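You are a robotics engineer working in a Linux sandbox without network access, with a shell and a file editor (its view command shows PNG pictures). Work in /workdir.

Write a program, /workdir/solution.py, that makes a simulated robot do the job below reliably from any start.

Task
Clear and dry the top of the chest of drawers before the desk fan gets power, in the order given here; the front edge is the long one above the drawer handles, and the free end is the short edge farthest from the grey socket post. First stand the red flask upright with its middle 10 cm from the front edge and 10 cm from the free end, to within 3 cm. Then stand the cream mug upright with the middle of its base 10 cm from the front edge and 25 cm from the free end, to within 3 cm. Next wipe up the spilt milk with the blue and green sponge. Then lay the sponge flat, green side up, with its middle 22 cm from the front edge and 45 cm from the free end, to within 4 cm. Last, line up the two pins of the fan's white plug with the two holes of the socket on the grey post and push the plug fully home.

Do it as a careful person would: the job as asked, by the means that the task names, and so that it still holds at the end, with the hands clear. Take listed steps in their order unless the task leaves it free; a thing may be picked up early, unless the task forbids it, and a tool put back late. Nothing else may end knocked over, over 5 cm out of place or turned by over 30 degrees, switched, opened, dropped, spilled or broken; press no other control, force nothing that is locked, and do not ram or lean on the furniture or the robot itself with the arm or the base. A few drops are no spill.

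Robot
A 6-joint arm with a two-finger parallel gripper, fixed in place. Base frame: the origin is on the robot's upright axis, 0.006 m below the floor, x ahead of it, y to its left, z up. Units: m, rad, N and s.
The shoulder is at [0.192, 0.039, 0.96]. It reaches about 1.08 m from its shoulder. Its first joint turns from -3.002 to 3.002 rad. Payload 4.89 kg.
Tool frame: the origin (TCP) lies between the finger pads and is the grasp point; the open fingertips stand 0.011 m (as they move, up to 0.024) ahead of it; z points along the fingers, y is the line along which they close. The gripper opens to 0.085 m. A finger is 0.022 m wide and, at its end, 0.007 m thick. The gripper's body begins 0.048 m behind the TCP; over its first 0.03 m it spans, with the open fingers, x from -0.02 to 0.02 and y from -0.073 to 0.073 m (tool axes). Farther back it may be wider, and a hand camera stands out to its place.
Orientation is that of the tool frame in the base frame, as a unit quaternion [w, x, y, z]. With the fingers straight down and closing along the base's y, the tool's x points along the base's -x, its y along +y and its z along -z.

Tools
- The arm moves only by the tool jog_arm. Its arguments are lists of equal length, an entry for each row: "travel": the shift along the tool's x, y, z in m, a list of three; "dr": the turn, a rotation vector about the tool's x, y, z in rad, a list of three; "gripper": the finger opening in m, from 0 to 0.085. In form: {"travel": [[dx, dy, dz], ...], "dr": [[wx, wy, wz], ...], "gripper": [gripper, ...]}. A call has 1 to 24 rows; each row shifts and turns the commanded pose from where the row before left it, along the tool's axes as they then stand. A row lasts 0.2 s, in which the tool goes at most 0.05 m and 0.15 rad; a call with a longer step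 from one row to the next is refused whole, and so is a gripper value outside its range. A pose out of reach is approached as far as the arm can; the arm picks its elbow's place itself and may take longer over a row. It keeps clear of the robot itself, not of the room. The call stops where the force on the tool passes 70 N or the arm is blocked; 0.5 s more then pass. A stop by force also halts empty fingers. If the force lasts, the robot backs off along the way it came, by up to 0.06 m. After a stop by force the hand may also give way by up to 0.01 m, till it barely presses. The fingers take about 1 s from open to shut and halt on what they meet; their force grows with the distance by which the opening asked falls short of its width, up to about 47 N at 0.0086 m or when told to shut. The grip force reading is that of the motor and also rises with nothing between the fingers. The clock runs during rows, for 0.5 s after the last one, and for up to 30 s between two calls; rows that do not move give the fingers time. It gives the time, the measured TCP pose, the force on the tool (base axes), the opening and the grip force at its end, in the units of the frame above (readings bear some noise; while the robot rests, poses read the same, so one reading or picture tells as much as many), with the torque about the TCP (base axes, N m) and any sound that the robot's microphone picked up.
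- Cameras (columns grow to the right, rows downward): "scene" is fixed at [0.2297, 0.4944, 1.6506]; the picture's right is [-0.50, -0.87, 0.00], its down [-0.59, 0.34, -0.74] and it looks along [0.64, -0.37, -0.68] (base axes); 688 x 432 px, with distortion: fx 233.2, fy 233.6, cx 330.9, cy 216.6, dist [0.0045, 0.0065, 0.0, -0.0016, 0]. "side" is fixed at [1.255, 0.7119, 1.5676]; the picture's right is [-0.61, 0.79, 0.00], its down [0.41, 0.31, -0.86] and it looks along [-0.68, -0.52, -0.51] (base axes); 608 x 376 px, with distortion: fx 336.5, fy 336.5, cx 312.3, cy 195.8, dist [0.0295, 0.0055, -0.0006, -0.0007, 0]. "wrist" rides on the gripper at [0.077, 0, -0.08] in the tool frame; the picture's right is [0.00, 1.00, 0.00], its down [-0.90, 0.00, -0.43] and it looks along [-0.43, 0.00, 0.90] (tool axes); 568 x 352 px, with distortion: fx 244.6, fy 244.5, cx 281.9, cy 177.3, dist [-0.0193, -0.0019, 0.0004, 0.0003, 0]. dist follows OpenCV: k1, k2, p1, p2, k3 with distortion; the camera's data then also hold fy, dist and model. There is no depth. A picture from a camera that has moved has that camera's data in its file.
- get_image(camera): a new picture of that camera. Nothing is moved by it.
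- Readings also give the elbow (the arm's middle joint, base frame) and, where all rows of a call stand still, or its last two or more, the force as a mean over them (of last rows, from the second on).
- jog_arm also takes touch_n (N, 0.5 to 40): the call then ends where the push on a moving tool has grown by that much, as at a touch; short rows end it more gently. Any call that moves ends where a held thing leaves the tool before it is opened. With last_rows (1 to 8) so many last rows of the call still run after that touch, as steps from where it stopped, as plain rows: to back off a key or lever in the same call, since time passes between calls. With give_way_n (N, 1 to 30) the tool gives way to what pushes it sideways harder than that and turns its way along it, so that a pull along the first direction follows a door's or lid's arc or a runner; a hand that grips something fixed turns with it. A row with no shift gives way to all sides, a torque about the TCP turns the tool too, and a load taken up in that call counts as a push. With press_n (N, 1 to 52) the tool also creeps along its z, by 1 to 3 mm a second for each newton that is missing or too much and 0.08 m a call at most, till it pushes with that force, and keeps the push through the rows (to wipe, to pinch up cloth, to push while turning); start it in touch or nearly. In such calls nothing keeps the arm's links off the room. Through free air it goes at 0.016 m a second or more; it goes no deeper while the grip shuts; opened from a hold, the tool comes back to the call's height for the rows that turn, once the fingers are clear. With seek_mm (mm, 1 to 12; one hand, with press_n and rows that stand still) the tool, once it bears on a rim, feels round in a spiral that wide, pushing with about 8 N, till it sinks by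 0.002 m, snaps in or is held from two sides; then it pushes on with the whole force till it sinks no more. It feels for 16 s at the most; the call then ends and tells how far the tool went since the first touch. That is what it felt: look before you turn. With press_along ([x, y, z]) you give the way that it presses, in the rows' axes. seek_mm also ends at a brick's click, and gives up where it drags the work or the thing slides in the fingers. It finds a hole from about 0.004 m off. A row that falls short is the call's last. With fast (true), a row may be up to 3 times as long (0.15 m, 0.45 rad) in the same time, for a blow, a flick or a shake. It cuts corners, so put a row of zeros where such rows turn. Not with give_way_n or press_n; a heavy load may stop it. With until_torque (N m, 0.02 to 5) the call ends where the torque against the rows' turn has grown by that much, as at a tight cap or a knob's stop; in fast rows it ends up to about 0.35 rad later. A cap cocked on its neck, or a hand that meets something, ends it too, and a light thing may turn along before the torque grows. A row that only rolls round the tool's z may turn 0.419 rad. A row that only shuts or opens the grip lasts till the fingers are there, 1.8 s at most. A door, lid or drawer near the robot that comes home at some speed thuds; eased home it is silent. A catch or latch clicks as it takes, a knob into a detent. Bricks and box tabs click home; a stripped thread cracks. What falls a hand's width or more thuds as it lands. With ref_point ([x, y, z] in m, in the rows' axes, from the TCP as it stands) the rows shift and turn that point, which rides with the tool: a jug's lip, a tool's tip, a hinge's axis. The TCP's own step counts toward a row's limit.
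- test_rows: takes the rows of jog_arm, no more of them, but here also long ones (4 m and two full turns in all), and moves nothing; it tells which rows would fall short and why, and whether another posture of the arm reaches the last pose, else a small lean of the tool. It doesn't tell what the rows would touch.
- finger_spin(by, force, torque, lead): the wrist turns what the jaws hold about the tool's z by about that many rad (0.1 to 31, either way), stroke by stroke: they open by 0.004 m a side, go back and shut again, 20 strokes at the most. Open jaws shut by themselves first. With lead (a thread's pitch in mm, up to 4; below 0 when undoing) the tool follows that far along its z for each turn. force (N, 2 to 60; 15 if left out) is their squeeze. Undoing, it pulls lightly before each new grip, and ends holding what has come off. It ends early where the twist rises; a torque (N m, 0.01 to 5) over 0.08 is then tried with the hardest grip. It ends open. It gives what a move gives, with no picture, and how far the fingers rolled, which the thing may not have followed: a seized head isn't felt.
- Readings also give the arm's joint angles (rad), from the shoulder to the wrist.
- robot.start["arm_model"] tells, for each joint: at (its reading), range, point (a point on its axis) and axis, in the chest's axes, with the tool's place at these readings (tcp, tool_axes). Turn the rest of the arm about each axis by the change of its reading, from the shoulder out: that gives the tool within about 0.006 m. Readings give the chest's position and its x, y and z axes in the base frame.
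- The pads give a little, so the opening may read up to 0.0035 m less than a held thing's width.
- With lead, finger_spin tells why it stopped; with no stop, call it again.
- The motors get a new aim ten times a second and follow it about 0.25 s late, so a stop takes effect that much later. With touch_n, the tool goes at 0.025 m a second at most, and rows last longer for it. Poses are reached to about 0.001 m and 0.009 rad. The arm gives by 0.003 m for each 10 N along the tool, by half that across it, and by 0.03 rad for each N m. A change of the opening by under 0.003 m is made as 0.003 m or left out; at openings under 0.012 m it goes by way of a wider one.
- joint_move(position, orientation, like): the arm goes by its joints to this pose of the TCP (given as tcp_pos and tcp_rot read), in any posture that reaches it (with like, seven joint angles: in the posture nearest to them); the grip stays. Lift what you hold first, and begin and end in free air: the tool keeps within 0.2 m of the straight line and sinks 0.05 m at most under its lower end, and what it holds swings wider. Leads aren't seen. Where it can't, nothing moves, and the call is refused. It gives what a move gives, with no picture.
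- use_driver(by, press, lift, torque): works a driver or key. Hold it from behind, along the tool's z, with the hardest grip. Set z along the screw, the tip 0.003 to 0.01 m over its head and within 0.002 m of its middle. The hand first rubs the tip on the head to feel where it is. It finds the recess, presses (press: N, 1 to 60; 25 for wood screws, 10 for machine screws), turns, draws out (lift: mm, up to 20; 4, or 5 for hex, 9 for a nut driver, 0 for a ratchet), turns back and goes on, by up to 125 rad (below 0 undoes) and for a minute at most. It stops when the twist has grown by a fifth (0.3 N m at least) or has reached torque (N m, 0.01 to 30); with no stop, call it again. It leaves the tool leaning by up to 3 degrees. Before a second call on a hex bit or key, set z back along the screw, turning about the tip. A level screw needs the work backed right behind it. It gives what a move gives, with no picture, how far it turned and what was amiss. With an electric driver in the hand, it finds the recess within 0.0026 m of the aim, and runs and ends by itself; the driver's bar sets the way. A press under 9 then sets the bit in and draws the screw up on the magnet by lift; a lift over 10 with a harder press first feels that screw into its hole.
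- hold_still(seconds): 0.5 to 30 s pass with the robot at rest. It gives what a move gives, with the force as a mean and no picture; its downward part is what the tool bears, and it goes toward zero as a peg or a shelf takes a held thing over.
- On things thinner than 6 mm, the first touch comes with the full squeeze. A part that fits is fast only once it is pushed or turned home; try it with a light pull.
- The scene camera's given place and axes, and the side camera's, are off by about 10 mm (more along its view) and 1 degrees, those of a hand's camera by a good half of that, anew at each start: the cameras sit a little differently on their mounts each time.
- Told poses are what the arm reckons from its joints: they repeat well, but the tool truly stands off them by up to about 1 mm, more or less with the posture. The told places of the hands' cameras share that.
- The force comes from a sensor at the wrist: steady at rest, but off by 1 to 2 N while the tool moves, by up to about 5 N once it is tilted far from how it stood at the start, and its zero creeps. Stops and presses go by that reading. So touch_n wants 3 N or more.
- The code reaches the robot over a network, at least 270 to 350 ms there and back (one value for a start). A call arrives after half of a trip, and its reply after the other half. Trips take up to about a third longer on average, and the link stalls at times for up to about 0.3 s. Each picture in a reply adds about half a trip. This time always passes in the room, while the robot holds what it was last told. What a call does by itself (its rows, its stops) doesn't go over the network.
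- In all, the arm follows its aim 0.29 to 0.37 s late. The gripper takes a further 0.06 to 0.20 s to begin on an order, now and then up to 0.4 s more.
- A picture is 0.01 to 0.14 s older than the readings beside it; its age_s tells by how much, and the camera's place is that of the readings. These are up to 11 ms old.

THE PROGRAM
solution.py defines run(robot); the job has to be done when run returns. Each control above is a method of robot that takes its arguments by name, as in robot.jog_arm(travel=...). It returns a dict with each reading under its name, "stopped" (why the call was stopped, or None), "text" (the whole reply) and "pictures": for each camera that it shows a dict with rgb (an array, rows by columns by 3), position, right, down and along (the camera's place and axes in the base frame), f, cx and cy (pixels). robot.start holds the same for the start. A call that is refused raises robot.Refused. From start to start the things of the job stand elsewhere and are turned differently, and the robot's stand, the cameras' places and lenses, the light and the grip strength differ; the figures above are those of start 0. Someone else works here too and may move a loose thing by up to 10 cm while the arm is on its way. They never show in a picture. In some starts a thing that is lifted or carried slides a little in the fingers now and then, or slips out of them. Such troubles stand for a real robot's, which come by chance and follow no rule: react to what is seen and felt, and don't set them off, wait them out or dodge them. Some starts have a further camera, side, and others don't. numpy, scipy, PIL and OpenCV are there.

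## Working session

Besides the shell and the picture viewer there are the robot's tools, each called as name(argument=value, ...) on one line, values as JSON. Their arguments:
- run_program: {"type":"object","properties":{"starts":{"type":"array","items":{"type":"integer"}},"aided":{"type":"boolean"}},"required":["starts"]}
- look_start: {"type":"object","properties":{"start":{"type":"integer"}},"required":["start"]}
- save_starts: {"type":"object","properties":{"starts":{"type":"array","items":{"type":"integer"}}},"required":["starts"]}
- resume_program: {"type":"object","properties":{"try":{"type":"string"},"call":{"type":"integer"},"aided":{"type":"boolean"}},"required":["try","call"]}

Start 0 reads:
time: 0.0
tcp_pos: [0.2791, -0.2691, 1.4077]
tcp_rot: [0.0, 0.001, 1.0, 0.0]
wrist_force: [0.0, 0.0, 0.0]
moment: [0.0, 0.0, 0.0]
grip_width: 0.0853
finger_force: 0.0
joint angles: [-1.285, -0.152, 0.0, 0.963, 0.812, 1.571, -1.281]
elbow: [0.0489, 0.0639, 1.3799]
chest position: [-0.0, -0.0, 0.96]
chest axes: [[1.0, -0.0003, 0.0], [0.0003, 1.0, 0.0], [0.0, 0.0, 1.0]]
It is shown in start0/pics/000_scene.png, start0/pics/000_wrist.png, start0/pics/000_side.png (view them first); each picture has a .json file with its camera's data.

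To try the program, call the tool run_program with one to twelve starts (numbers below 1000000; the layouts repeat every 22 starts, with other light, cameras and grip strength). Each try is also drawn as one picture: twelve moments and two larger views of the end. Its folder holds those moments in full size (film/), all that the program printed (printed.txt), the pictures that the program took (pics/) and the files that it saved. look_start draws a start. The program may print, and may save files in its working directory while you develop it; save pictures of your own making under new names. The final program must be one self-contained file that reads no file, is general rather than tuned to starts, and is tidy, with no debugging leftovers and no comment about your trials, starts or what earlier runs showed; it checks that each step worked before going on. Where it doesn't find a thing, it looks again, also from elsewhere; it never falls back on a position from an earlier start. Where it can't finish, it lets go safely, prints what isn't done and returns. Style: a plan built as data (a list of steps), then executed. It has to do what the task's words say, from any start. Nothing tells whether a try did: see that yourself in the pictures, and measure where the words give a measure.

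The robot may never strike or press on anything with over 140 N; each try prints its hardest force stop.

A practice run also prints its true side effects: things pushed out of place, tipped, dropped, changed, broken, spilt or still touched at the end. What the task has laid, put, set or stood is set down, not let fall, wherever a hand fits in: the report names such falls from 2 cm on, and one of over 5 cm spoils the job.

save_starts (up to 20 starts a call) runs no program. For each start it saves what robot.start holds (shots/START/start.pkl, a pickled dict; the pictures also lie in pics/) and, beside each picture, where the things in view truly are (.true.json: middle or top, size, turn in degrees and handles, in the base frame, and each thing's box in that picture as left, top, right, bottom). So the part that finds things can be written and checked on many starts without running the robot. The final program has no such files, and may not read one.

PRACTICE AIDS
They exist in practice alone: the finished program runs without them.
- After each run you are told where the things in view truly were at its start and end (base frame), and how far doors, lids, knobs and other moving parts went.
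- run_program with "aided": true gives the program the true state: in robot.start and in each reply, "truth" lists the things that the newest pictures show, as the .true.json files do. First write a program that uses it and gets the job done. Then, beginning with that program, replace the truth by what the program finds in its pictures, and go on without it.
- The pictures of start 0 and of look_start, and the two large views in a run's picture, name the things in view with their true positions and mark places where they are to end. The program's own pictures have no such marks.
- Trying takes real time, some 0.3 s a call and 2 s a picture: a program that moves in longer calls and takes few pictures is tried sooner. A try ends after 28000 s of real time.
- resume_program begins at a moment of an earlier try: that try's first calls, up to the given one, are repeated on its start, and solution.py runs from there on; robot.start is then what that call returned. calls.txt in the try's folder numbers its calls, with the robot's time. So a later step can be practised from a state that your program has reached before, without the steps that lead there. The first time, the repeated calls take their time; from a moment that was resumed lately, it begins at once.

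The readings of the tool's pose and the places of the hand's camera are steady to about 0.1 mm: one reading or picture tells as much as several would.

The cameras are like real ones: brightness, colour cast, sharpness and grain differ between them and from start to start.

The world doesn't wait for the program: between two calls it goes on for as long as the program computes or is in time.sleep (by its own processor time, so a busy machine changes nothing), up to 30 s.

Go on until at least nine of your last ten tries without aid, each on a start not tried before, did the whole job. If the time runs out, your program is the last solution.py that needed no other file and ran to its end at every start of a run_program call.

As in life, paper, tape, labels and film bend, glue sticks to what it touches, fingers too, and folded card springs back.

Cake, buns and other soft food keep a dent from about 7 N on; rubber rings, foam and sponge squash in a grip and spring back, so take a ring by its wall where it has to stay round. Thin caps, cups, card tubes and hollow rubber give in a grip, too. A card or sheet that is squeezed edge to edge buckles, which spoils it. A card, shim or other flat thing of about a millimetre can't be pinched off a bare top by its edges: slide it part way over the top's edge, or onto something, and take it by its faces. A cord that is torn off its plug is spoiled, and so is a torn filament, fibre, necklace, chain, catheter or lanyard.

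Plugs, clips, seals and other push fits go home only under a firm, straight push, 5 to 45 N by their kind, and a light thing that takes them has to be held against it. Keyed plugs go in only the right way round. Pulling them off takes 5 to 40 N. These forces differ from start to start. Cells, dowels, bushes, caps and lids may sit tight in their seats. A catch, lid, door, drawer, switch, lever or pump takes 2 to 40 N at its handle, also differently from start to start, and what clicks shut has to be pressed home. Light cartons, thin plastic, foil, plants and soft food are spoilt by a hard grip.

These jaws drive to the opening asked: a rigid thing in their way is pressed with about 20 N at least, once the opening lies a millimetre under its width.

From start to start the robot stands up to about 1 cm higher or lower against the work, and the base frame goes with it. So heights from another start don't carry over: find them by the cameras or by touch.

```bash
cd /workdir; ls -laR . | head -50; for f in start0/pics/*.json; do echo $f; cat $f; echo; done; nproc; free -g; python3 -c "import cv2, scipy, numpy; print(cv2.__version__, scipy.__version__, numpy.__version__)"; pip list 2>/dev/null | head -100
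```

```text
.:
total 16
drwxr-xr-x  4 agent agent 4096 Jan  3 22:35 .
drwxr-xr-x 22 root  root  4096 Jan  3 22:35 ..
drwxr-xr-x  2 agent agent 4096 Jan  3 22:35 pics
drwxr-xr-x  3 agent agent 4096 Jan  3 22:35 start0

./pics:
total 8
drwxr-xr-x 2 agent agent 4096 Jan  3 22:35 .
drwxr-xr-x 4 agent agent 4096 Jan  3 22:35 ..

./start0:
total 12
drwxr-xr-x 3 agent agent 4096 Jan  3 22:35 .
drwxr-xr-x 4 agent agent 4096 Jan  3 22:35 ..
drwxr-xr-x 2 agent agent 4096 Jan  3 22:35 pics

./start0/pics:
total 1060
drwxr-xr-x 2 agent agent   4096 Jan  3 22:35 .
drwxr-xr-x 3 agent agent   4096 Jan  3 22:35 ..
-rw-r--r-- 1 agent agent    273 Jan  1  1970 000_scene.json
-rw-r--r-- 1 agent agent 430279 Jan  1  1970 000_scene.png
-rw-r--r-- 1 agent agent    274 Jan  1  1970 000_side.json
-rw-r--r-- 1 agent agent 330048 Jan  1  1970 000_side.png
-rw-r--r-- 1 agent agent    275 Jan  1  1970 000_wrist.json
-rw-r--r-- 1 agent agent 296371 Jan  1  1970 000_wrist.png
start0/pics/000_scene.json
{"position": [0.2297, 0.4944, 1.6506], "right": [-0.4964, -0.8681, 0.0], "down": [-0.587, 0.3356, -0.7367], "along": [0.6395, -0.3657, -0.6762], "f": 233.2, "cx": 330.9, "cy": 216.6, "fy": 233.6, "dist": [0.0045, 0.0065, 0.0, -0.0016, 0], "model": "radial", "age_s": 0.101}
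start0/pics/000_side.json
{"position": [1.255, 0.7119, 1.5676], "right": [-0.607, 0.7947, 0.0], "down": [0.405, 0.3093, -0.8604], "along": [-0.6838, -0.5223, -0.5096], "f": 336.5, "cx": 312.3, "cy": 195.8, "fy": 336.5, "dist": [0.0295, 0.0055, -0.0006, -0.0007, 0], "model": "radial", "age_s": 0.116}
start0/pics/000_wrist.json
{"position": [0.2023, -0.2697, 1.4877], "right": [0.0027, 1.0, -0.0007], "down": [0.902, -0.0022, 0.4318], "along": [0.4318, -0.0019, -0.902], "f": 244.6, "cx": 281.9, "cy": 177.3, "fy": 244.5, "dist": [-0.0193, -0.0019, 0.0004, 0.0003, 0], "model": "radial", "age_s": 0.024}
2
               total        used        free      shared  buff/cache   available
Mem:               3           0           3           0           0           3
Swap:              0           0           0
4.12.0 1.16.1 2.3.5
```

View /workdir/start0/pics/000_scene.png

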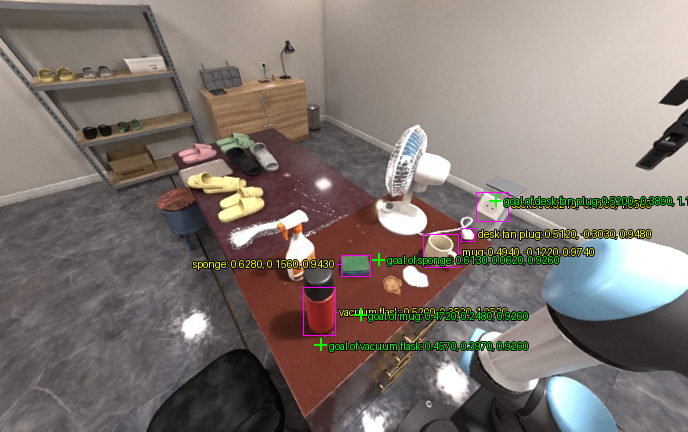

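View /workdir/start0/pics/000_wrist.png

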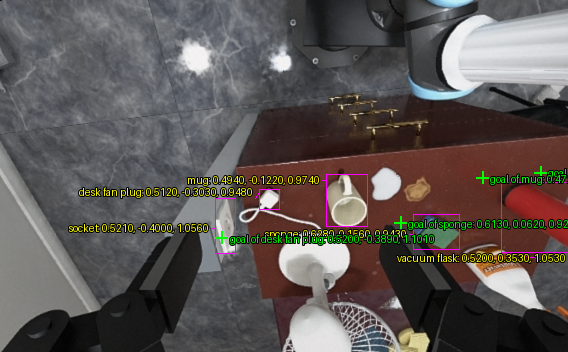

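View /workdir/start0/pics/000_side.png

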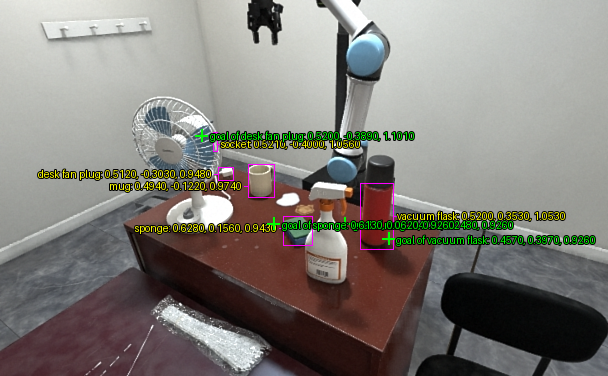

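save_starts(starts=[0,1,2,3,4,5,6,7,8,9,10,11,12,13,14,15,16,17,18,19])

```text
shots/0: start.pkl, pics/000_scene.true.json, pics/000_wrist.true.json, pics/000_side.true.json
shots/1: start.pkl, pics/000_scene.true.json, pics/000_wrist.true.json, pics/000_side.true.json
shots/2: start.pkl, pics/000_scene.true.json, pics/000_wrist.true.json, pics/000_side.true.json
shots/3: start.pkl, pics/000_scene.true.json, pics/000_wrist.true.json, pics/000_side.true.json
shots/4: start.pkl, pics/000_scene.true.json, pics/000_wrist.true.json, pics/000_side.true.json
shots/5: start.pkl, pics/000_scene.true.json, pics/000_wrist.true.json, pics/000_side.true.json
shots/6: start.pkl, pics/000_scene.true.json, pics/000_wrist.true.json, pics/000_side.true.json
shots/7: start.pkl, pics/000_scene.true.json, pics/000_wrist.true.json, pics/000_side.true.json
shots/8: start.pkl, pics/000_scene.true.json, pics/000_wrist.true.json, pics/000_side.true.json
shots/9: start.pkl, pics/000_scene.true.json, pics/000_wrist.true.json, pics/000_side.true.json
shots/10: start.pkl, pics/000_scene.true.json, pics/000_wrist.true.json, pics/000_side.true.json
shots/11: start.pkl, pics/000_scene.true.json, pics/000_wrist.true.json, pics/000_side.true.json
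shots/12: start.pkl, pics/000_scene.true.json, pics/000_wrist.true.json, pics/000_side.true.json
shots/13: start.pkl, pics/000_scene.true.json, pics/000_wrist.true.json, pics/000_side.true.json
shots/14: start.pkl, pics/000_scene.true.json, pics/000_wrist.true.json, pics/000_side.true.json
shots/15: start.pkl, pics/000_scene.true.json, pics/000_wrist.true.json, pics/000_side.true.json
shots/16: start.pkl, pics/000_scene.true.json, pics/000_wrist.true.json, pics/000_side.true.json
shots/17: start.pkl, pics/000_scene.true.json, pics/000_wrist.true.json, pics/000_side.true.json
shots/18: start.pkl, pics/000_scene.true.json, pics/000_wrist.true.json, pics/000_side.true.json
shots/19: start.pkl, pics/000_scene.true.json, pics/000_wrist.true.json, pics/000_side.true.json
```

```bash
cd /workdir; ls shots shots/0 shots/0/pics; cat shots/0/pics/*.true.json
```

```text
shots:
0
1
10
11
12
13
14
15
16
17
18
19
2
3
4
5
6
7
8
9

shots/0:
pics
start.pkl

shots/0/pics:
000_scene.json
000_scene.png
000_scene.true.json
000_side.json
000_side.png
000_side.true.json
000_wrist.json
000_wrist.png
000_wrist.true.json
{"time_s": 0.0, "things": [{"name": "vacuum flask", "centre": [0.52, 0.353, 1.053], "size": [0.076, 0.076, 0.253], "yaw": 173.0, "tilt": 0, "foot_top_z": [0.926, 1.179], "box": [303, 287, 335, 335]}, {"name": "chest top", "top": [0.633, 0.077, 0.926], "size": [0.874, 0.468], "yaw": -84.0}, {"name": "mug", "centre": [0.494, -0.122, 0.974], "size": [0.116, 0.078, 0.095], "yaw": -174.0, "tilt": 0, "foot_top_z": [0.926, 1.021], "handles": [[0.44, -0.127, 0.982]], "box": [423, 234, 458, 267]}, {"name": "sponge", "centre": [0.628, 0.156, 0.943], "corners": [[0.634, 0.103, 0.929], [0.675, 0.183, 0.929], [0.622, 0.21, 0.929], [0.581, 0.13, 0.943]], "top_z": 0.958, "box": [341, 255, 370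, 276]}, {"name": "desk fan plug", "centre": [0.512, -0.303, 0.948], "size": [0.036, 0.04, 0.043], "yaw": 53.0, "tilt": 7, "foot_top_z": [0.924, 0.971], "box": [461, 228, 474, 241]}, {"name": "socket", "centre": [0.521, -0.4, 1.056], "size": [0.084, 0.084, 0.022], "yaw": -174.0, "tilt": 90, "foot_top_z": [1.014, 1.098], "box": [476, 192, 508, 221]}]}{"time_s": 0.0, "things": [{"name": "vacuum flask", "centre": [0.52, 0.353, 1.053], "size": [0.076, 0.076, 0.253], "yaw": 173.0, "tilt": 0, "foot_top_z": [0.926, 1.179], "box": [360, 183, 393, 249]}, {"name": "chest top", "top": [0.633, 0.077, 0.926], "size": [0.874, 0.468], "yaw": -84.0}, {"name": "mug", "centre": [0.494, -0.122, 0.974], "size": [0.116, 0.078, 0.095], "yaw": -174.0, "tilt": 0, "foot_top_z": [0.926, 1.021], "handles": [[0.44, -0.127, 0.982]], "box": [248, 164, 274, 197]}, {"name": "sponge", "centre": [0.628, 0.156, 0.943], "corners": [[0.634, 0.103, 0.929], [0.675, 0.183, 0.929], [0.622, 0.21, 0.929], [0.581, 0.13, 0.943]], "top_z": 0.958, "box": [283, 216, 312, 245]}, {"name": "desk fan plug", "centre": [0.512, -0.303, 0.948], "size": [0.036, 0.04, 0.043], "yaw": 53.0, "tilt": 7, "foot_top_z": [0.924, 0.971], "box": [218, 167, 233, 180]}, {"name": "socket", "centre": [0.521, -0.4, 1.056], "size": [0.084, 0.084, 0.022], "yaw": -174.0, "tilt": 90, "foot_top_z": [1.014, 1.098], "box": [213, 132, 217, 151]}]}{"time_s": 0.0, "things": [{"name": "vacuum flask", "centre": [0.52, 0.353, 1.053], "size": [0.076, 0.076, 0.253], "yaw": 173.0, "tilt": 0, "foot_top_z": [0.926, 1.179], "box": [501, 182, 574, 252]}, {"name": "chest top", "top": [0.633, 0.077, 0.926], "size": [0.874, 0.468], "yaw": -84.0}, {"name": "mug", "centre": [0.494, -0.122, 0.974], "size": [0.116, 0.078, 0.095], "yaw": -174.0, "tilt": 0, "foot_top_z":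 [0.926, 1.021], "handles": [[0.44, -0.127, 0.982]], "box": [326, 174, 367, 226]}, {"name": "sponge", "centre": [0.628, 0.156, 0.943], "corners": [[0.634, 0.103, 0.929], [0.675, 0.183, 0.929], [0.622, 0.21, 0.929], [0.581, 0.13, 0.943]], "top_z": 0.958, "box": [413, 214, 459, 249]}, {"name": "desk fan plug", "centre": [0.512, -0.303, 0.948], "size": [0.036, 0.04, 0.043], "yaw": 53.0, "tilt": 7, "foot_top_z": [0.924, 0.971], "box": [259, 189, 279, 209]}, {"name": "socket", "centre": [0.521, -0.4, 1.056], "size": [0.084, 0.084, 0.022], "yaw": -174.0, "tilt": 90, "foot_top_z": [1.014, 1.098], "box": [215, 198, 235, 253]}]}
```

save_starts(starts=[20,21,22,23,24,25,26,27,28,29,30,31,32,33,34,35,36,37,38,39])

```text
shots/20: start.pkl, pics/000_scene.true.json, pics/000_wrist.true.json, pics/000_side.true.json
shots/21: start.pkl, pics/000_scene.true.json, pics/000_wrist.true.json, pics/000_side.true.json
shots/22: start.pkl, pics/000_scene.true.json, pics/000_wrist.true.json, pics/000_side.true.json
shots/23: start.pkl, pics/000_scene.true.json, pics/000_wrist.true.json, pics/000_side.true.json
shots/24: start.pkl, pics/000_scene.true.json, pics/000_wrist.true.json, pics/000_side.true.json
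shots/25: start.pkl, pics/000_scene.true.json, pics/000_wrist.true.json, pics/000_side.true.json
shots/26: start.pkl, pics/000_scene.true.json, pics/000_wrist.true.json, pics/000_side.true.json
shots/27: start.pkl, pics/000_scene.true.json, pics/000_wrist.true.json, pics/000_side.true.json
shots/28: start.pkl, pics/000_scene.true.json, pics/000_wrist.true.json, pics/000_side.true.json
shots/29: start.pkl, pics/000_scene.true.json, pics/000_wrist.true.json, pics/000_side.true.json
shots/30: start.pkl, pics/000_scene.true.json, pics/000_wrist.true.json, pics/000_side.true.json
shots/31: start.pkl, pics/000_scene.true.json, pics/000_wrist.true.json, pics/000_side.true.json
shots/32: start.pkl, pics/000_scene.true.json, pics/000_wrist.true.json, pics/000_side.true.json
shots/33: start.pkl, pics/000_scene.true.json, pics/000_wrist.true.json, pics/000_side.true.json
shots/34: start.pkl, pics/000_scene.true.json, pics/000_wrist.true.json, pics/000_side.true.json
shots/35: start.pkl, pics/000_scene.true.json, pics/000_wrist.true.json, pics/000_side.true.json
shots/36: start.pkl, pics/000_scene.true.json, pics/000_wrist.true.json, pics/000_side.true.json
shots/37: start.pkl, pics/000_scene.true.json, pics/000_wrist.true.json, pics/000_side.true.json
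shots/38: start.pkl, pics/000_scene.true.json, pics/000_wrist.true.json, pics/000_side.true.json
shots/39: start.pkl, pics/000_scene.true.json, pics/000_wrist.true.json, pics/000_side.true.json
```

```bash
cd /workdir; mkdir -p dev; cat > dev/summ.py <<'E'
import json,glob,pickle,numpy as np
d=pickle.load(open('shots/0/start.pkl','rb'))
for k,v in d.items():
    if k!='pictures': print(k,repr(v))
for k,v in d['pictures'].items(): print(k,{a:(b if a!='rgb' else b.shape) for a,b in v.items()})
for s in range(40):
    th={}
    for f in glob.glob(f'shots/{s}/pics/*.true.json'):
        for t in json.load(open(f))['things']: th[t['name']]=t
    d=pickle.load(open(f'shots/{s}/start.pkl','rb'))
    print('---',s,d['tcp_pos'],d['tcp_rot'],list(d['pictures']),d['pictures']['scene']['position'])
    for n,t in th.items():
        print('   ',{k:v for k,v in t.items() if k!='box'}.values().__repr__()[12:])
E
python3 dev/summ.py | head -190
```

```text
stopped None
text 'time: 0.0\ntcp_pos: [0.2791, -0.2691, 1.4077]\ntcp_rot: [0.0, 0.001, 1.0, 0.0]\nwrist_force: [0.0, 0.0, 0.0]\nmoment: [0.0, 0.0, 0.0]\ngrip_width: 0.0853\nfinger_force: 0.0\njoint angles: [-1.285, -0.152, 0.0, 0.963, 0.812, 1.571, -1.281]\nelbow: [0.0489, 0.0639, 1.3799]\nchest position: [-0.0, -0.0, 0.96]\nchest axes: [[1.0, -0.0003, 0.0], [0.0003, 1.0, 0.0], [0.0, 0.0, 1.0]]'
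time 0.0
tcp_pos [0.2791, -0.2691, 1.4077]
tcp_rot [0.0, 0.001, 1.0, 0.0]
wrist_force [0.0, 0.0, 0.0]
moment [0.0, 0.0, 0.0]
grip_width 0.0853
finger_force 0.0
joint angles [-1.285, -0.152, 0.0, 0.963, 0.812, 1.571, -1.281]
elbow [0.0489, 0.0639, 1.3799]
chest position [-0.0, -0.0, 0.96]
chest axes [[1.0, -0.0003, 0.0], [0.0003, 1.0, 0.0], [0.0, 0.0, 1.0]]
arm_model {'at': [-1.28404, -0.15202, 0.0, 0.96412, 0.8121, 1.57027, -1.28194], 'range': [[-2.96706, 2.96706], [-1.65806, 1.95477], [0.0, 0.0], [0.03491, 2.86234], [-1.15192, 4.76475], [-2.96706, 2.96706], [-3.05433, 3.05433]], 'point': [[0.06, 0.0, 0.0], [0.1924, 0.039, 0.0], [0.1924, 0.039, 0.0], [0.0485, 0.0637, 0.4201], [0.129, -0.2092, 0.6897], [0.2508, -0.1733, 0.6897], [0.2792, -0.2692, 0.5897]], 'axis': [[0.0, 0.0, 1.0], [0.9591, 0.2829, 0.0], [0.0, 0.0, 0.0], [0.9591, 0.2829, 0.0], [-0.9591, -0.2829, 0.0], [-0.2829, 0.9591, 0.0002], [0.0004, 0.0004, -1.0]], 'slides': [False, False, False, False, False, False, False], 'tcp': [0.2792, -0.2691, 0.4477], 'tool_axes': [[-1.0, 0.002, -0.0004], [0.002, 1.0, 0.0004], [0.0004, 0.0004, -1.0]]}
scene {'position': array([0.2297, 0.4944, 1.6506]), 'right': array([-0.4964, -0.8681,  0.    ]), 'down': array([-0.587 ,  0.3356, -0.7367]), 'along': array([ 0.6395, -0.3657, -0.6762]), 'f': 233.2, 'cx': 330.9, 'cy': 216.6, 'fy': 233.6, 'dist': array([ 0.0045,  0.0065,  0.    , -0.0016,  0.    ]), 'model': 'radial', 'age_s': 0.101, 'rgb': (432, 688, 3)}
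wrist {'position': array([ 0.2023, -0.2697,  1.4877]), 'right': array([ 2.7e-03,  1.0e+00, -7.0e-04]), 'down': array([ 0.902 , -0.0022,  0.4318]), 'along': array([ 0.4318, -0.0019, -0.902 ]), 'f': 244.6, 'cx': 281.9, 'cy': 177.3, 'fy': 244.5, 'dist': array([-0.0193, -0.0019,  0.0004,  0.0003,  0.    ]), 'model': 'radial', 'age_s': 0.024, 'rgb': (352, 568, 3)}
side {'position': array([1.255 , 0.7119, 1.5676]), 'right': array([-0.607 ,  0.7947,  0.    ]), 'down': array([ 0.405 ,  0.3093, -0.8604]), 'along': array([-0.6838, -0.5223, -0.5096]), 'f': 336.5, 'cx': 312.3, 'cy': 195.8, 'fy': 336.5, 'dist': array([ 0.0295,  0.0055, -0.0006, -0.0007,  0.    ]), 'model': 'radial', 'age_s': 0.116, 'rgb': (376, 608, 3)}
--- 0 [0.2791, -0.2691, 1.4077] [0.0, 0.001, 1.0, 0.0] ['scene', 'wrist', 'side'] [0.2297 0.4944 1.6506]
    ['vacuum flask', [0.52, 0.353, 1.053], [0.076, 0.076, 0.253], 173.0, 0, [0.926, 1.179]])
    ['chest top', [0.633, 0.077, 0.926], [0.874, 0.468], -84.0])
    ['mug', [0.494, -0.122, 0.974], [0.116, 0.078, 0.095], -174.0, 0, [0.926, 1.021], [[0.44, -0.127, 0.982]]])
    ['sponge', [0.628, 0.156, 0.943], [[0.634, 0.103, 0.929], [0.675, 0.183, 0.929], [0.622, 0.21, 0.929], [0.581, 0.13, 0.943]], 0.958])
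    ['desk fan plug', [0.512, -0.303, 0.948], [0.036, 0.04, 0.043], 53.0, 7, [0.924, 0.971]])
    ['socket', [0.521, -0.4, 1.056], [0.084, 0.084, 0.022], -174.0, 90, [1.014, 1.098]])
--- 1 [0.3288, -0.2847, 1.3518] [-0.001, 0.001, 1.0, 0.0] ['scene', 'wrist', 'side'] [0.4031 0.4887 1.4932]
    ['vacuum flask', [0.628, 0.11, 1.04], [0.076, 0.076, 0.253], -61.0, 0, [0.914, 1.167]])
    ['chest top', [0.619, -0.129, 0.914], [0.874, 0.468], -95.0])
    ['mug', [0.607, -0.178, 0.961], [0.116, 0.078, 0.095], 175.0, 0, [0.914, 1.009], [[0.553, -0.174, 0.969]]])
    ['sponge', [0.629, -0.02, 0.93], [[0.64, -0.073, 0.917], [0.673, 0.01, 0.917], [0.617, 0.032, 0.917], [0.584, -0.051, 0.931]], 0.946])
    ['desk fan plug', [0.423, -0.431, 0.934], [0.036, 0.04, 0.043], -178.0, 18, [0.908, 0.961]])
    ['socket', [0.419, -0.577, 1.044], [0.084, 0.084, 0.022], 175.0, 90, [1.002, 1.086]])
    ['desk fan vanes', [0.71, -0.388, 1.179], 'turns', [-0.96, -0.26, 0.0], [0.684, -0.395, 1.179], -0.0, [0.0, 180.0]])
--- 2 [0.3636, -0.304, 1.2868] [-0.001, 0.0, 1.0, 0.001] ['scene', 'wrist', 'side'] [0.228  0.6418 1.6532]
    ['vacuum flask', [0.583, 0.057, 1.052], [0.076, 0.076, 0.253], 69.0, 0, [0.925, 1.178]])
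    ['chest top', [0.706, 0.016, 0.925], [0.874, 0.468], -84.0])
    ['mug', [0.55, -0.166, 0.973], [0.116, 0.078, 0.095], -174.0, 0, [0.925, 1.02], [[0.496, -0.172, 0.981]]])
    ['sponge', [0.89, 0.032, 0.941], [[0.89, -0.022, 0.942], [0.94, 0.053, 0.954], [0.89, 0.086, 0.942], [0.84, 0.012, 0.928]], 0.957])
    ['desk fan plug', [0.595, -0.349, 0.947], [0.036, 0.04, 0.043], -179.0, 1, [0.925, 0.968]])
    ['socket', [0.595, -0.462, 1.055], [0.084, 0.084, 0.022], -174.0, 90, [1.013, 1.097]])
    ['desk fan cord', [0.636, -0.297, 0.969], [[0.62, -0.329, 1.001], [0.676, -0.316, 0.948], [0.704, -0.223, 0.937], [0.58, -0.285, 1.004]], 1.014])
    ['flask cup', [0.583, 0.057, 1.157], [0.074, 0.072, 0.066], 69.0, 0, [1.124, 1.19]])
--- 3 [0.362, 0.139, 1.332] [0.0, 0.0, 1.0, 0.001] ['scene', 'wrist', 'side'] [ 0.0588 -0.4932  1.6527]
    ['vacuum flask', [0.525, 0.126, 1.051], [0.076, 0.076, 0.253], -129.0, 0, [0.925, 1.178]])
    ['chest top', [0.685, -0.065, 0.925], [0.874, 0.468], -96.0])
    ['mug', [0.508, -0.243, 0.972], [0.116, 0.078, 0.095], 174.0, 0, [0.925, 1.02], [[0.454, -0.237, 0.98]]])
    ['sponge', [0.743, -0.077, 0.941], [[0.737, -0.131, 0.928], [0.795, -0.062, 0.928], [0.749, -0.024, 0.942], [0.691, -0.092, 0.954]], 0.957])
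    ['desk fan plug', [0.482, -0.383, 0.943], [0.036, 0.04, 0.043], -152.0, 32, [0.915, 0.972]])
    ['socket', [0.476, -0.509, 1.055], [0.084, 0.084, 0.022], 174.0, 90, [1.013, 1.097]])
    ['flask cup', [0.525, 0.126, 1.157], [0.074, 0.072, 0.066], -129.0, 0, [1.124, 1.19]])
--- 4 [0.4743, 0.0017, 1.2838] [0.001, 0.0, 1.0, 0.001] ['scene', 'wrist', 'side'] [ 0.0562 -0.4902  1.646 ]
    ['vacuum flask', [0.492, 0.25, 1.048], [0.076, 0.076, 0.253], -151.0, 0, [0.921, 1.174]])
    ['chest top', [0.623, -0.006, 0.921], [0.874, 0.468], -84.0])
    ['mug', [0.467, -0.19, 0.969], [0.116, 0.078, 0.095], -174.0, 0, [0.921, 1.016], [[0.414, -0.195, 0.977]]])
    ['sponge', [0.729, 0.077, 0.937], [[0.734, 0.024, 0.938], [0.781, 0.062, 0.924], [0.723, 0.131, 0.924], [0.677, 0.093, 0.924]], 0.953])
    ['desk fan plug', [0.476, -0.404, 0.941], [0.036, 0.04, 0.043], 10.0, 27, [0.912, 0.969]])
    ['socket', [0.509, -0.483, 1.051], [0.084, 0.084, 0.022], -174.0, 90, [1.009, 1.093]])
    ['flask cup', [0.492, 0.25, 1.153], [0.074, 0.072, 0.066], -151.0, 0, [1.12, 1.186]])
    ['spray bottle trigger', [0.696, 0.276, 1.146], [[0.694, 0.283, 1.141]], 'turns', [-0.96, -0.27, 0.0], [0.697, 0.272, 1.169], -0.0, [0.0, 20.0]])
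    ['desk fan vanes', [0.76, -0.244, 1.186], 'turns', [-0.9, -0.44, 0.0], [0.736, -0.255, 1.186], -0.0, [0.0, 180.0]])
    ['spray bottle', [0.706, 0.241, 1.056], [0.111, 0.058, 0.27], -74.0, 0, [0.921, 1.191]])
    ['desk fan', [0.723, -0.262, 1.121], [0.268, 0.22, 0.399], 116.0, 0, [0.921, 1.32], [[0.727, -0.26, 1.059]]])
--- 5 [0.4455, 0.1756, 1.2847] [0.0, 0.001, 1.0, 0.0] ['scene', 'wrist', 'side'] [ 0.0543 -0.4902  1.65  ]
    ['vacuum flask', [0.566, 0.009, 1.049], [0.076, 0.076, 0.253], -51.0, 0, [0.923, 1.176]])
    ['chest top', [0.672, -0.151, 0.923], [0.874, 0.468], -96.0])
    ['mug', [0.468, -0.318, 0.97], [0.116, 0.078, 0.095], 174.0, 0, [0.923, 1.018], [[0.414, -0.313, 0.978]]])
    ['sponge', [0.694, -0.133, 0.939], [[0.68, -0.185, 0.939], [0.737, -0.165, 0.926], [0.707, -0.08, 0.926], [0.651, -0.1, 0.926]], 0.954])
    ['desk fan plug', [0.44, -0.422, 0.942], [0.036, 0.04, 0.043], -45.0, 28, [0.913, 0.97]])
    ['socket', [0.463, -0.595, 1.053], [0.084, 0.084, 0.022], 174.0, 90, [1.011, 1.095]])
    ['flask cup', [0.566, 0.009, 1.155], [0.074, 0.072, 0.066], -51.0, 0, [1.121, 1.188]])
    ['spray bottle trigger', [0.801, 0.11, 1.148], [[0.8, 0.117, 1.143]], 'turns', [-1.0, -0.07, 0.0], [0.801, 0.106, 1.171], -0.0, [0.0, 20.0]])
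--- 6 [0.3637, -0.1358, 1.3612] [-0.001, 0.0, 1.0, 0.0] ['scene', 'wrist', 'side'] [ 0.0584 -0.6408  1.6443]
    ['vacuum flask', [0.584, 0.124, 1.041], [0.076, 0.076, 0.253], -12.0, 0, [0.915, 1.168]])
    ['chest top', [0.68, -0.026, 0.915], [0.874, 0.468], -93.0])
    ['mug', [0.487, -0.195, 0.962], [0.116, 0.078, 0.095], 177.0, 0, [0.915, 1.01], [[0.433, -0.192, 0.97]]])
    ['sponge', [0.707, 0.02, 0.931], [[0.736, -0.026, 0.918], [0.76, 0.029, 0.918], [0.679, 0.066, 0.932], [0.654, 0.011, 0.918]], 0.947])
    ['desk fan plug', [0.462, -0.308, 0.936], [0.036, 0.04, 0.043], -70.0, 7, [0.912, 0.96]])
    ['socket', [0.492, -0.479, 1.045], [0.084, 0.084, 0.022], 177.0, 90, [1.003, 1.087]])
    ['flask cup', [0.584, 0.124, 1.147], [0.074, 0.072, 0.066], -12.0, 0, [1.114, 1.18]])
--- 7 [0.4398, -0.0331, 1.349] [0.0, 0.0, 1.0, 0.0] ['scene', 'wrist', 'side'] [ 0.2224 -0.6395  1.6506]
    ['vacuum flask', [0.657, 0.129, 1.05], [0.076, 0.076, 0.253], -87.0, 0, [0.923, 1.176]])
    ['chest top', [0.71, -0.005, 0.923], [0.874, 0.468], -85.0])
    ['mug', [0.569, -0.211, 0.971], [0.116, 0.078, 0.095], -175.0, 0, [0.923, 1.018], [[0.516, -0.215, 0.979]]])
    ['sponge', [0.844, -0.006, 0.939], [[0.829, -0.058, 0.926], [0.886, -0.04, 0.926], [0.859, 0.045, 0.94], [0.802, 0.027, 0.926]], 0.955])
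    ['desk fan plug', [0.623, -0.395, 0.945], [0.036, 0.04, 0.043], 174.0, 1, [0.923, 0.966]])
    ['socket', [0.588, -0.48, 1.053], [0.084, 0.084, 0.022], -175.0, 90, [1.011, 1.095]])
    ['flask cup', [0.657, 0.129, 1.155], [0.074, 0.072, 0.066], -87.0, 0, [1.122, 1.188]])
--- 8 [0.4214, 0.1921, 1.2882] [0.0, 0.001, 1.0, -0.001] ['scene', 'wrist', 'side'] [ 0.2237 -0.4888  1.4954]
    ['vacuum flask', [0.583, 0.179, 1.053], [0.076, 0.076, 0.253], 77.0, 0, [0.927, 1.18]])
    ['chest top', [0.659, 0.066, 0.927], [0.874, 0.468], -85.0])
    ['mug', [0.482, -0.144, 0.974], [0.116, 0.078, 0.095], -175.0, 0, [0.927, 1.022], [[0.429, -0.149, 0.982]]])
    ['sponge', [0.76, 0.178, 0.943], [[0.777, 0.126, 0.93], [0.801, 0.213, 0.956], [0.744, 0.229, 0.93], [0.719, 0.143, 0.93]], 0.958])
    ['desk fan plug', [0.468, -0.242, 0.948], [0.036, 0.04, 0.043], -127.0, 1, [0.926, 0.97]])
    ['socket', [0.542, -0.411, 1.057], [0.084, 0.084, 0.022], -175.0, 90, [1.015, 1.099]])
    ['flask cup', [0.583, 0.179, 1.159], [0.074, 0.072, 0.066], 77.0, 0, [1.126, 1.192]])
    ['spray bottle trigger', [0.735, 0.347, 1.152], [[0.733, 0.354, 1.147]], 'turns', [-0.96, -0.27, 0.0], [0.736, 0.343, 1.175], -0.0, [0.0, 20.0]])
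    ['spray bottle', [0.744, 0.312, 1.062], [0.111, 0.058, 0.27], -75.0, 0, [0.927, 1.196]])
--- 9 [0.3504, 0.1657, 1.3246] [0.0, 0.0, 1.0, 0.0] ['scene', 'wrist', 'side'] [ 0.2293 -0.4917  1.486 ]
    ['vacuum flask', [0.584, 0.326, 1.043], [0.076, 0.076, 0.253], -179.0, 0, [0.917, 1.17]])
    ['chest top', [0.692, 0.066, 0.917], [0.874, 0.468], -84.0])
    ['mug', [0.526, -0.119, 0.964], [0.116, 0.078, 0.095], -174.0, 0, [0.917, 1.012], [[0.472, -0.125, 0.972]]])
    ['sponge', [0.742, 0.109, 0.933], [[0.73, 0.056, 0.92], [0.786, 0.077, 0.934], [0.754, 0.161, 0.946], [0.698, 0.14, 0.92]], 0.948])
    ['desk fan plug', [0.583, -0.293, 0.935], [0.036, 0.04, 0.043], -138.0, 32, [0.906, 0.964]])
    ['socket', [0.583, -0.413, 1.047], [0.084, 0.084, 0.022], -174.0, 90, [1.005, 1.089]])
    ['flask cup', [0.584, 0.326, 1.149], [0.074, 0.072, 0.066], -179.0, 0, [1.115, 1.182]])
--- 10 [0.3858, 0.0365, 1.3496] [-0.001, -0.001, 1.0, -0.001] ['scene', 'wrist', 'side'] [ 0.2289 -0.4904  1.6573]
    ['vacuum flask', [0.271, 0.493, 1.053], [0.076, 0.076, 0.253], 167.0, 0, [0.927, 1.18]])
    ['chest top', [0.512, 0.444, 0.927], [0.874, 0.468], -47.0])
    ['mug', [0.49, 0.186, 0.974], [0.116, 0.078, 0.095], -137.0, 0, [0.927, 1.022], [[0.451, 0.149, 0.982]]])
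    ['sponge', [0.482, 0.482, 0.943], [[0.53, 0.459, 0.93], [0.521, 0.518, 0.93], [0.433, 0.505, 0.944], [0.442, 0.445, 0.93]], 0.959])
    ['desk fan plug', [0.689, 0.036, 0.948], [0.036, 0.04, 0.043], 151.0, 0, [0.927, 0.97]])
    ['socket', [0.713, -0.004, 1.057], [0.084, 0.084, 0.022], -137.0, 90, [1.015, 1.099]])
--- 11 [0.3264, -0.2096, 1.3555] [0.0, 0.0, 1.0, 0.0] ['scene', 'wrist', 'side'] [ 0.3963 -0.4932  1.6353]
    ['vacuum flask', [0.485, 0.169, 1.037], [0.076, 0.076, 0.253], 95.0, 0, [0.91, 1.163]])
    ['chest top', [0.643, -0.086, 0.91], [0.874, 0.468], -93.0])
    ['mug', [0.44, -0.244, 0.958], [0.116, 0.078, 0.095], 177.0, 0, [0.91, 1.005], [[0.387, -0.241, 0.966]]])
    ['sponge', [0.751, -0.07, 0.927], [[0.706, -0.101, 0.913], [0.796, -0.099, 0.927], [0.795, -0.039, 0.913], [0.705, -0.041, 0.913]], 0.942])
    ['desk fan plug', [0.439, -0.358, 0.932], [0.036, 0.04, 0.043], 13.0, 1, [0.91, 0.953]])
    ['socket', [0.459, -0.541, 1.04], [0.084, 0.084, 0.022], 177.0, 90, [0.998, 1.082]])
--- 12 [0.4194, -0.2219, 1.2745] [0.0, 0.0, 1.0, 0.0] ['scene', 'wrist', 'side'] [0.4078 0.6401 1.493 ]
    ['vacuum flask', [0.576, 0.046, 1.039], [0.076, 0.076, 0.253], -82.0, 0, [0.912, 1.165]])
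    ['chest top', [0.639, -0.081, 0.912], [0.874, 0.468], -91.0])
    ['mug', [0.612, -0.08, 0.96], [0.116, 0.078, 0.095], 179.0, 0, [0.912, 1.007], [[0.558, -0.079, 0.968]]])
    ['sponge', [0.759, -0.009, 0.929], [[0.794, -0.051, 0.915], [0.811, 0.007, 0.929], [0.725, 0.032, 0.941], [0.708, -0.025, 0.915]], 0.944])
    ['desk fan plug', [0.438, -0.312, 0.934], [0.036, 0.04, 0.043], -157.0, 3, [0.911, 0.956]])
    ['socket', [0.468, -0.54, 1.042], [0.084, 0.084, 0.022], 179.0, 90, [1.0, 1.084]])
    ['flask cup', [0.577, 0.046, 1.144], [0.074, 0.072, 0.066], -82.0, 0, [1.111, 1.177]])
    ['desk fan cord', [0.47, -0.324, 0.941], [[0.558, -0.348, 0.921], [0.606, -0.318, 0.924], [0.401, -0.262, 0.956], [0.386, -0.306, 0.955]], 0.962])
    ['desk fan vanes', [0.746, -0.333, 1.177], 'turns', [-0.95, -0.32, 0.0], [0.721, -0.342, 1.177], -0.0, [0.0, 180.0]])
    ['desk fan', [0.707, -0.347, 1.112], [0.268, 0.22, 0.399], 109.0, 0, [0.912, 1.311], [[0.712, -0.345, 1.05]]])
--- 13 [0.462, 0.1069, 1.2726] [0.0, -0.001, 1.0, 0.0] ['scene', 'wrist', 'side'] [ 0.0557 -0.6402  1.6387]
    ['vacuum flask', [0.658, -0.048, 1.037], [0.076, 0.076, 0.253], 55.0, 0, [0.911, 1.164]])
    ['chest top', [0.697, -0.075, 0.911], [0.874, 0.468], -97.0])
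    ['mug', [0.517, -0.238, 0.958], [0.116, 0.078, 0.095], 173.0, 0, [0.911, 1.006], [[0.463, -0.232, 0.966]]])
    ['sponge', [0.836, -0.044, 0.927], [[0.87, -0.086, 0.928], [0.888, -0.029, 0.914], [0.803, -0.002, 0.914], [0.785, -0.059, 0.914]], 0.942])
    ['desk fan plug', [0.48, -0.318, 0.932], [0.036, 0.04, 0.043], -135.0, 5, [0.909, 0.955]])
    ['socket', [0.482, -0.516, 1.041], [0.084, 0.084, 0.022], 173.0, 90, [0.999, 1.083]])
    ['flask cup', [0.658, -0.048, 1.143], [0.074, 0.072, 0.066], 55.0, 0, [1.11, 1.176]])
    ['spray bottle trigger', [0.83, 0.184, 1.136], [[0.829, 0.191, 1.131]], 'turns', [-1.0, -0.06, 0.0], [0.83, 0.18, 1.159], -0.0, [0.0, 20.0]])
--- 14 [0.4233, -0.1792, 1.2741] [0.0, 0.0, 1.0, 0.0] ['scene', 'wrist', 'side'] [0.0531 0.4908 1.6383]
    ['vacuum flask', [0.493, -0.025, 1.038], [0.076, 0.076, 0.253], -116.0, 0, [0.912, 1.165]])
    ['chest top', [0.686, -0.087, 0.912], [0.874, 0.468], -90.0])
    ['mug', [0.499, -0.275, 0.959], [0.116, 0.078, 0.095], 180.0, 0, [0.912, 1.007], [[0.445, -0.275, 0.967]]])
    ['sponge', [0.667, 0.044, 0.928], [[0.689, -0.005, 0.915], [0.704, 0.084, 0.941], [0.644, 0.093, 0.915], [0.63, 0.005, 0.915]], 0.944])
    ['desk fan plug', [0.501, -0.491, 0.933], [0.036, 0.04, 0.043], 158.0, 0, [0.912, 0.955]])
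    ['socket', [0.523, -0.549, 1.042], [0.084, 0.084, 0.022], 180.0, 90, [1.0, 1.084]])
    ['flask cup', [0.493, -0.025, 1.144], [0.074, 0.072, 0.066], -116.0, 0, [1.111, 1.177]])
    ['desk fan vanes', [0.798, -0.337, 1.177], 'turns', [-0.94, -0.34, 0.0], [0.773, -0.346, 1.177], -0.0, [0.0, 180.0]])
    ['desk fan cord', [0.58, -0.414, 0.953], [[0.512, -0.463, 0.944], [0.658, -0.324, 0.924], [0.658, -0.324, 0.924], [0.519, -0.417, 0.981]], 1.0])
--- 15 [0.3868, -0.0303, 1.3032] [-0.001, 0.0, 1.0, 0.001] ['scene', 'wrist', 'side'] [ 0.4052 -0.4941  1.6472]
    ['vacuum flask', [0.517, 0.111, 1.038], [0.076, 0.076, 0.253], 121.0, 0, [0.911, 1.164]])
    ['chest top', [0.651, -0.068, 0.911], [0.874, 0.468], -94.0])
    ['mug', [0.64, -0.086, 0.959], [0.116, 0.078, 0.095], 176.0, 0, [0.911, 1.006], [[0.586, -0.082, 0.967]]])
    ['sponge', [0.767, 0.035, 0.927], [[0.736, -0.009, 0.914], [0.796, -0.011, 0.928], [0.799, 0.078, 0.94], [0.739, 0.081, 0.928]], 0.943])
    ['desk fan plug', [0.446, -0.442, 0.933], [0.036, 0.04, 0.043], 117.0, 0, [0.911, 0.954]])
    ['socket', [0.46, -0.52, 1.041], [0.084, 0.084, 0.022], 176.0, 90, [0.999, 1.083]])
    ['flask cup', [0.517, 0.111, 1.143], [0.074, 0.072, 0.066], 121.0, 0, [1.11, 1.176]])
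--- 16 [0.3882, 0.0157, 1.3271] [-0.001, 0.0, 1.0, 0.0] ['scene', 'wrist', 'side'] [ 0.2311 -0.6458  1.6513]
    ['vacuum flask', [0.52, 0.184, 1.038], [0.076, 0.076, 0.253], 56.0, 0, [0.912, 1.165]])
    ['chest top', [0.678, 0.038, 0.912], [0.874, 0.468], -85.0])
    ['mug', [0.669, -0.012, 0.959], [0.116, 0.078, 0.095], -175.0, 0, [0.912, 1.007], [[0.616, -0.017, 0.967]]])
    ['sponge', [0.663, 0.251, 0.928], [[0.682, 0.201, 0.929], [0.703, 0.288, 0.941], [0.645, 0.302, 0.915], [0.624, 0.215, 0.915]], 0.943])
    ['desk fan plug', [0.506, -0.294, 0.93], [0.036, 0.04, 0.043], -156.0, 32, [0.901, 0.959]])
    ['socket', [0.56, -0.439, 1.042], [0.084, 0.084, 0.022], -175.0, 90, [1.0, 1.084]])
    ['flask cup', [0.52, 0.184, 1.144], [0.074, 0.072, 0.066], 56.0, 0, [1.11, 1.177]])
--- 17 [0.3493, 0.1688, 1.3342] [0.0, 0.0, 1.0, 0.001] ['scene', 'wrist', 'side'] [0.0625 0.6458 1.4942]
    ['vacuum flask', [0.483, -0.018, 1.05], [0.076, 0.076, 0.253], 75.0, 0, [0.924, 1.177]])
    ['chest top', [0.643, -0.118, 0.924], [0.874, 0.468], -94.0])
    ['mug', [0.455, -0.278, 0.971], [0.116, 0.078, 0.095], 176.0, 0, [0.924, 1.019], [[0.401, -0.274, 0.979]]])
    ['sponge', [0.715, -0.028, 0.94], [[0.701, -0.081, 0.927], [0.768, -0.021, 0.927], [0.728, 0.024, 0.927], [0.661, -0.036, 0.94]], 0.955])
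    ['desk fan plug', [0.397, -0.442, 0.945], [0.036, 0.04, 0.043], 39.0, 1, [0.923, 0.967]])
    ['socket', [0.445, -0.567, 1.054], [0.084, 0.084, 0.022], 176.0, 90, [1.012, 1.096]])
    ['flask cup', [0.483, -0.018, 1.156], [0.074, 0.072, 0.066], 75.0, 0, [1.122, 1.189]])
--- 18 [0.3498, -0.169, 1.3459] [0.0, 0.0, 1.0, 0.0] ['scene', 'wrist', 'side'] [0.2302 0.644  1.6579]
    ['vacuum flask', [0.678, 0.015, 1.056], [0.076, 0.076, 0.253], 63.0, 0, [0.929, 1.182]])
    ['chest top', [0.647, 0.049, 0.929], [0.874, 0.468], -86.0])
    ['mug', [0.487, -0.133, 0.977], [0.116, 0.078, 0.095], -176.0, 0, [0.929, 1.024], [[0.433, -0.137, 0.985]]])
    ['sponge', [0.621, 0.239, 0.946], [[0.66, 0.201, 0.932], [0.671, 0.26, 0.946], [0.583, 0.278, 0.958], [0.572, 0.219, 0.932]], 0.961])
    ['desk fan plug', [0.496, -0.229, 0.951], [0.036, 0.04, 0.043], 38.0, 1, [0.929, 0.973]])
    ['socket', [0.521, -0.425, 1.059], [0.084, 0.084, 0.022], -176.0, 90, [1.017, 1.101]])
    ['flask cup', [0.678, 0.015, 1.161], [0.074, 0.072, 0.066], 63.0, 0, [1.128, 1.194]])
--- 19 [0.209, -0.3273, 1.2887] [0.002, 0.001, 1.0, 0.0] ['scene', 'wrist', 'side'] [0.395  0.4912 1.6535]
    ['vacuum flask', [0.516, 0.079, 1.053], [0.076, 0.076, 0.253], 56.0, 0, [0.927, 1.18]])
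    ['chest top', [0.655, -0.149, 0.927], [0.874, 0.468], -97.0])
    ['mug', [0.475, -0.312, 0.974], [0.116, 0.078, 0.095], 173.0, 0, [0.927, 1.022], [[0.422, -0.306, 0.982]]])
    ['sponge', [0.783, -0.11, 0.943], [[0.773, -0.163, 0.93], [0.828, -0.14, 0.944], [0.794, -0.057, 0.956], [0.738, -0.08, 0.93]], 0.958])
    ['desk fan plug', [0.47, -0.506, 0.948], [0.036, 0.04, 0.043], -83.0, 1, [0.926, 0.97]])
    ['socket', [0.44, -0.59, 1.057], [0.084, 0.084, 0.022], 173.0, 90, [1.015, 1.099]])
--- 20 [0.3254, 0.2117, 1.3407] [0.0, 0.0, 1.0, 0.0] ['scene', 'wrist', 'side'] [ 0.2257 -0.639   1.6428]
    ['vacuum flask', [0.621, 0.271, 1.04], [0.076, 0.076, 0.253], -106.0, 0, [0.913, 1.166]])
    ['chest top', [0.685, 0.005, 0.913], [0.874, 0.468], -87.0])Traceback (most recent call last):
  File "/workdir/dev/summ.py", line 13, in <module>
    print('   ',{k:v for k,v in t.items() if k!='box'}.values().__repr__()[12:])
    ~~~~~^^^^^^^^^^^^^^^^^^^^^^^^^^^^^^^^^^^^^^^^^^^^^^^^^^^^^^^^^^^^^^^^^^^^^^^
BrokenPipeError: [Errno 32] Broken pipe
```

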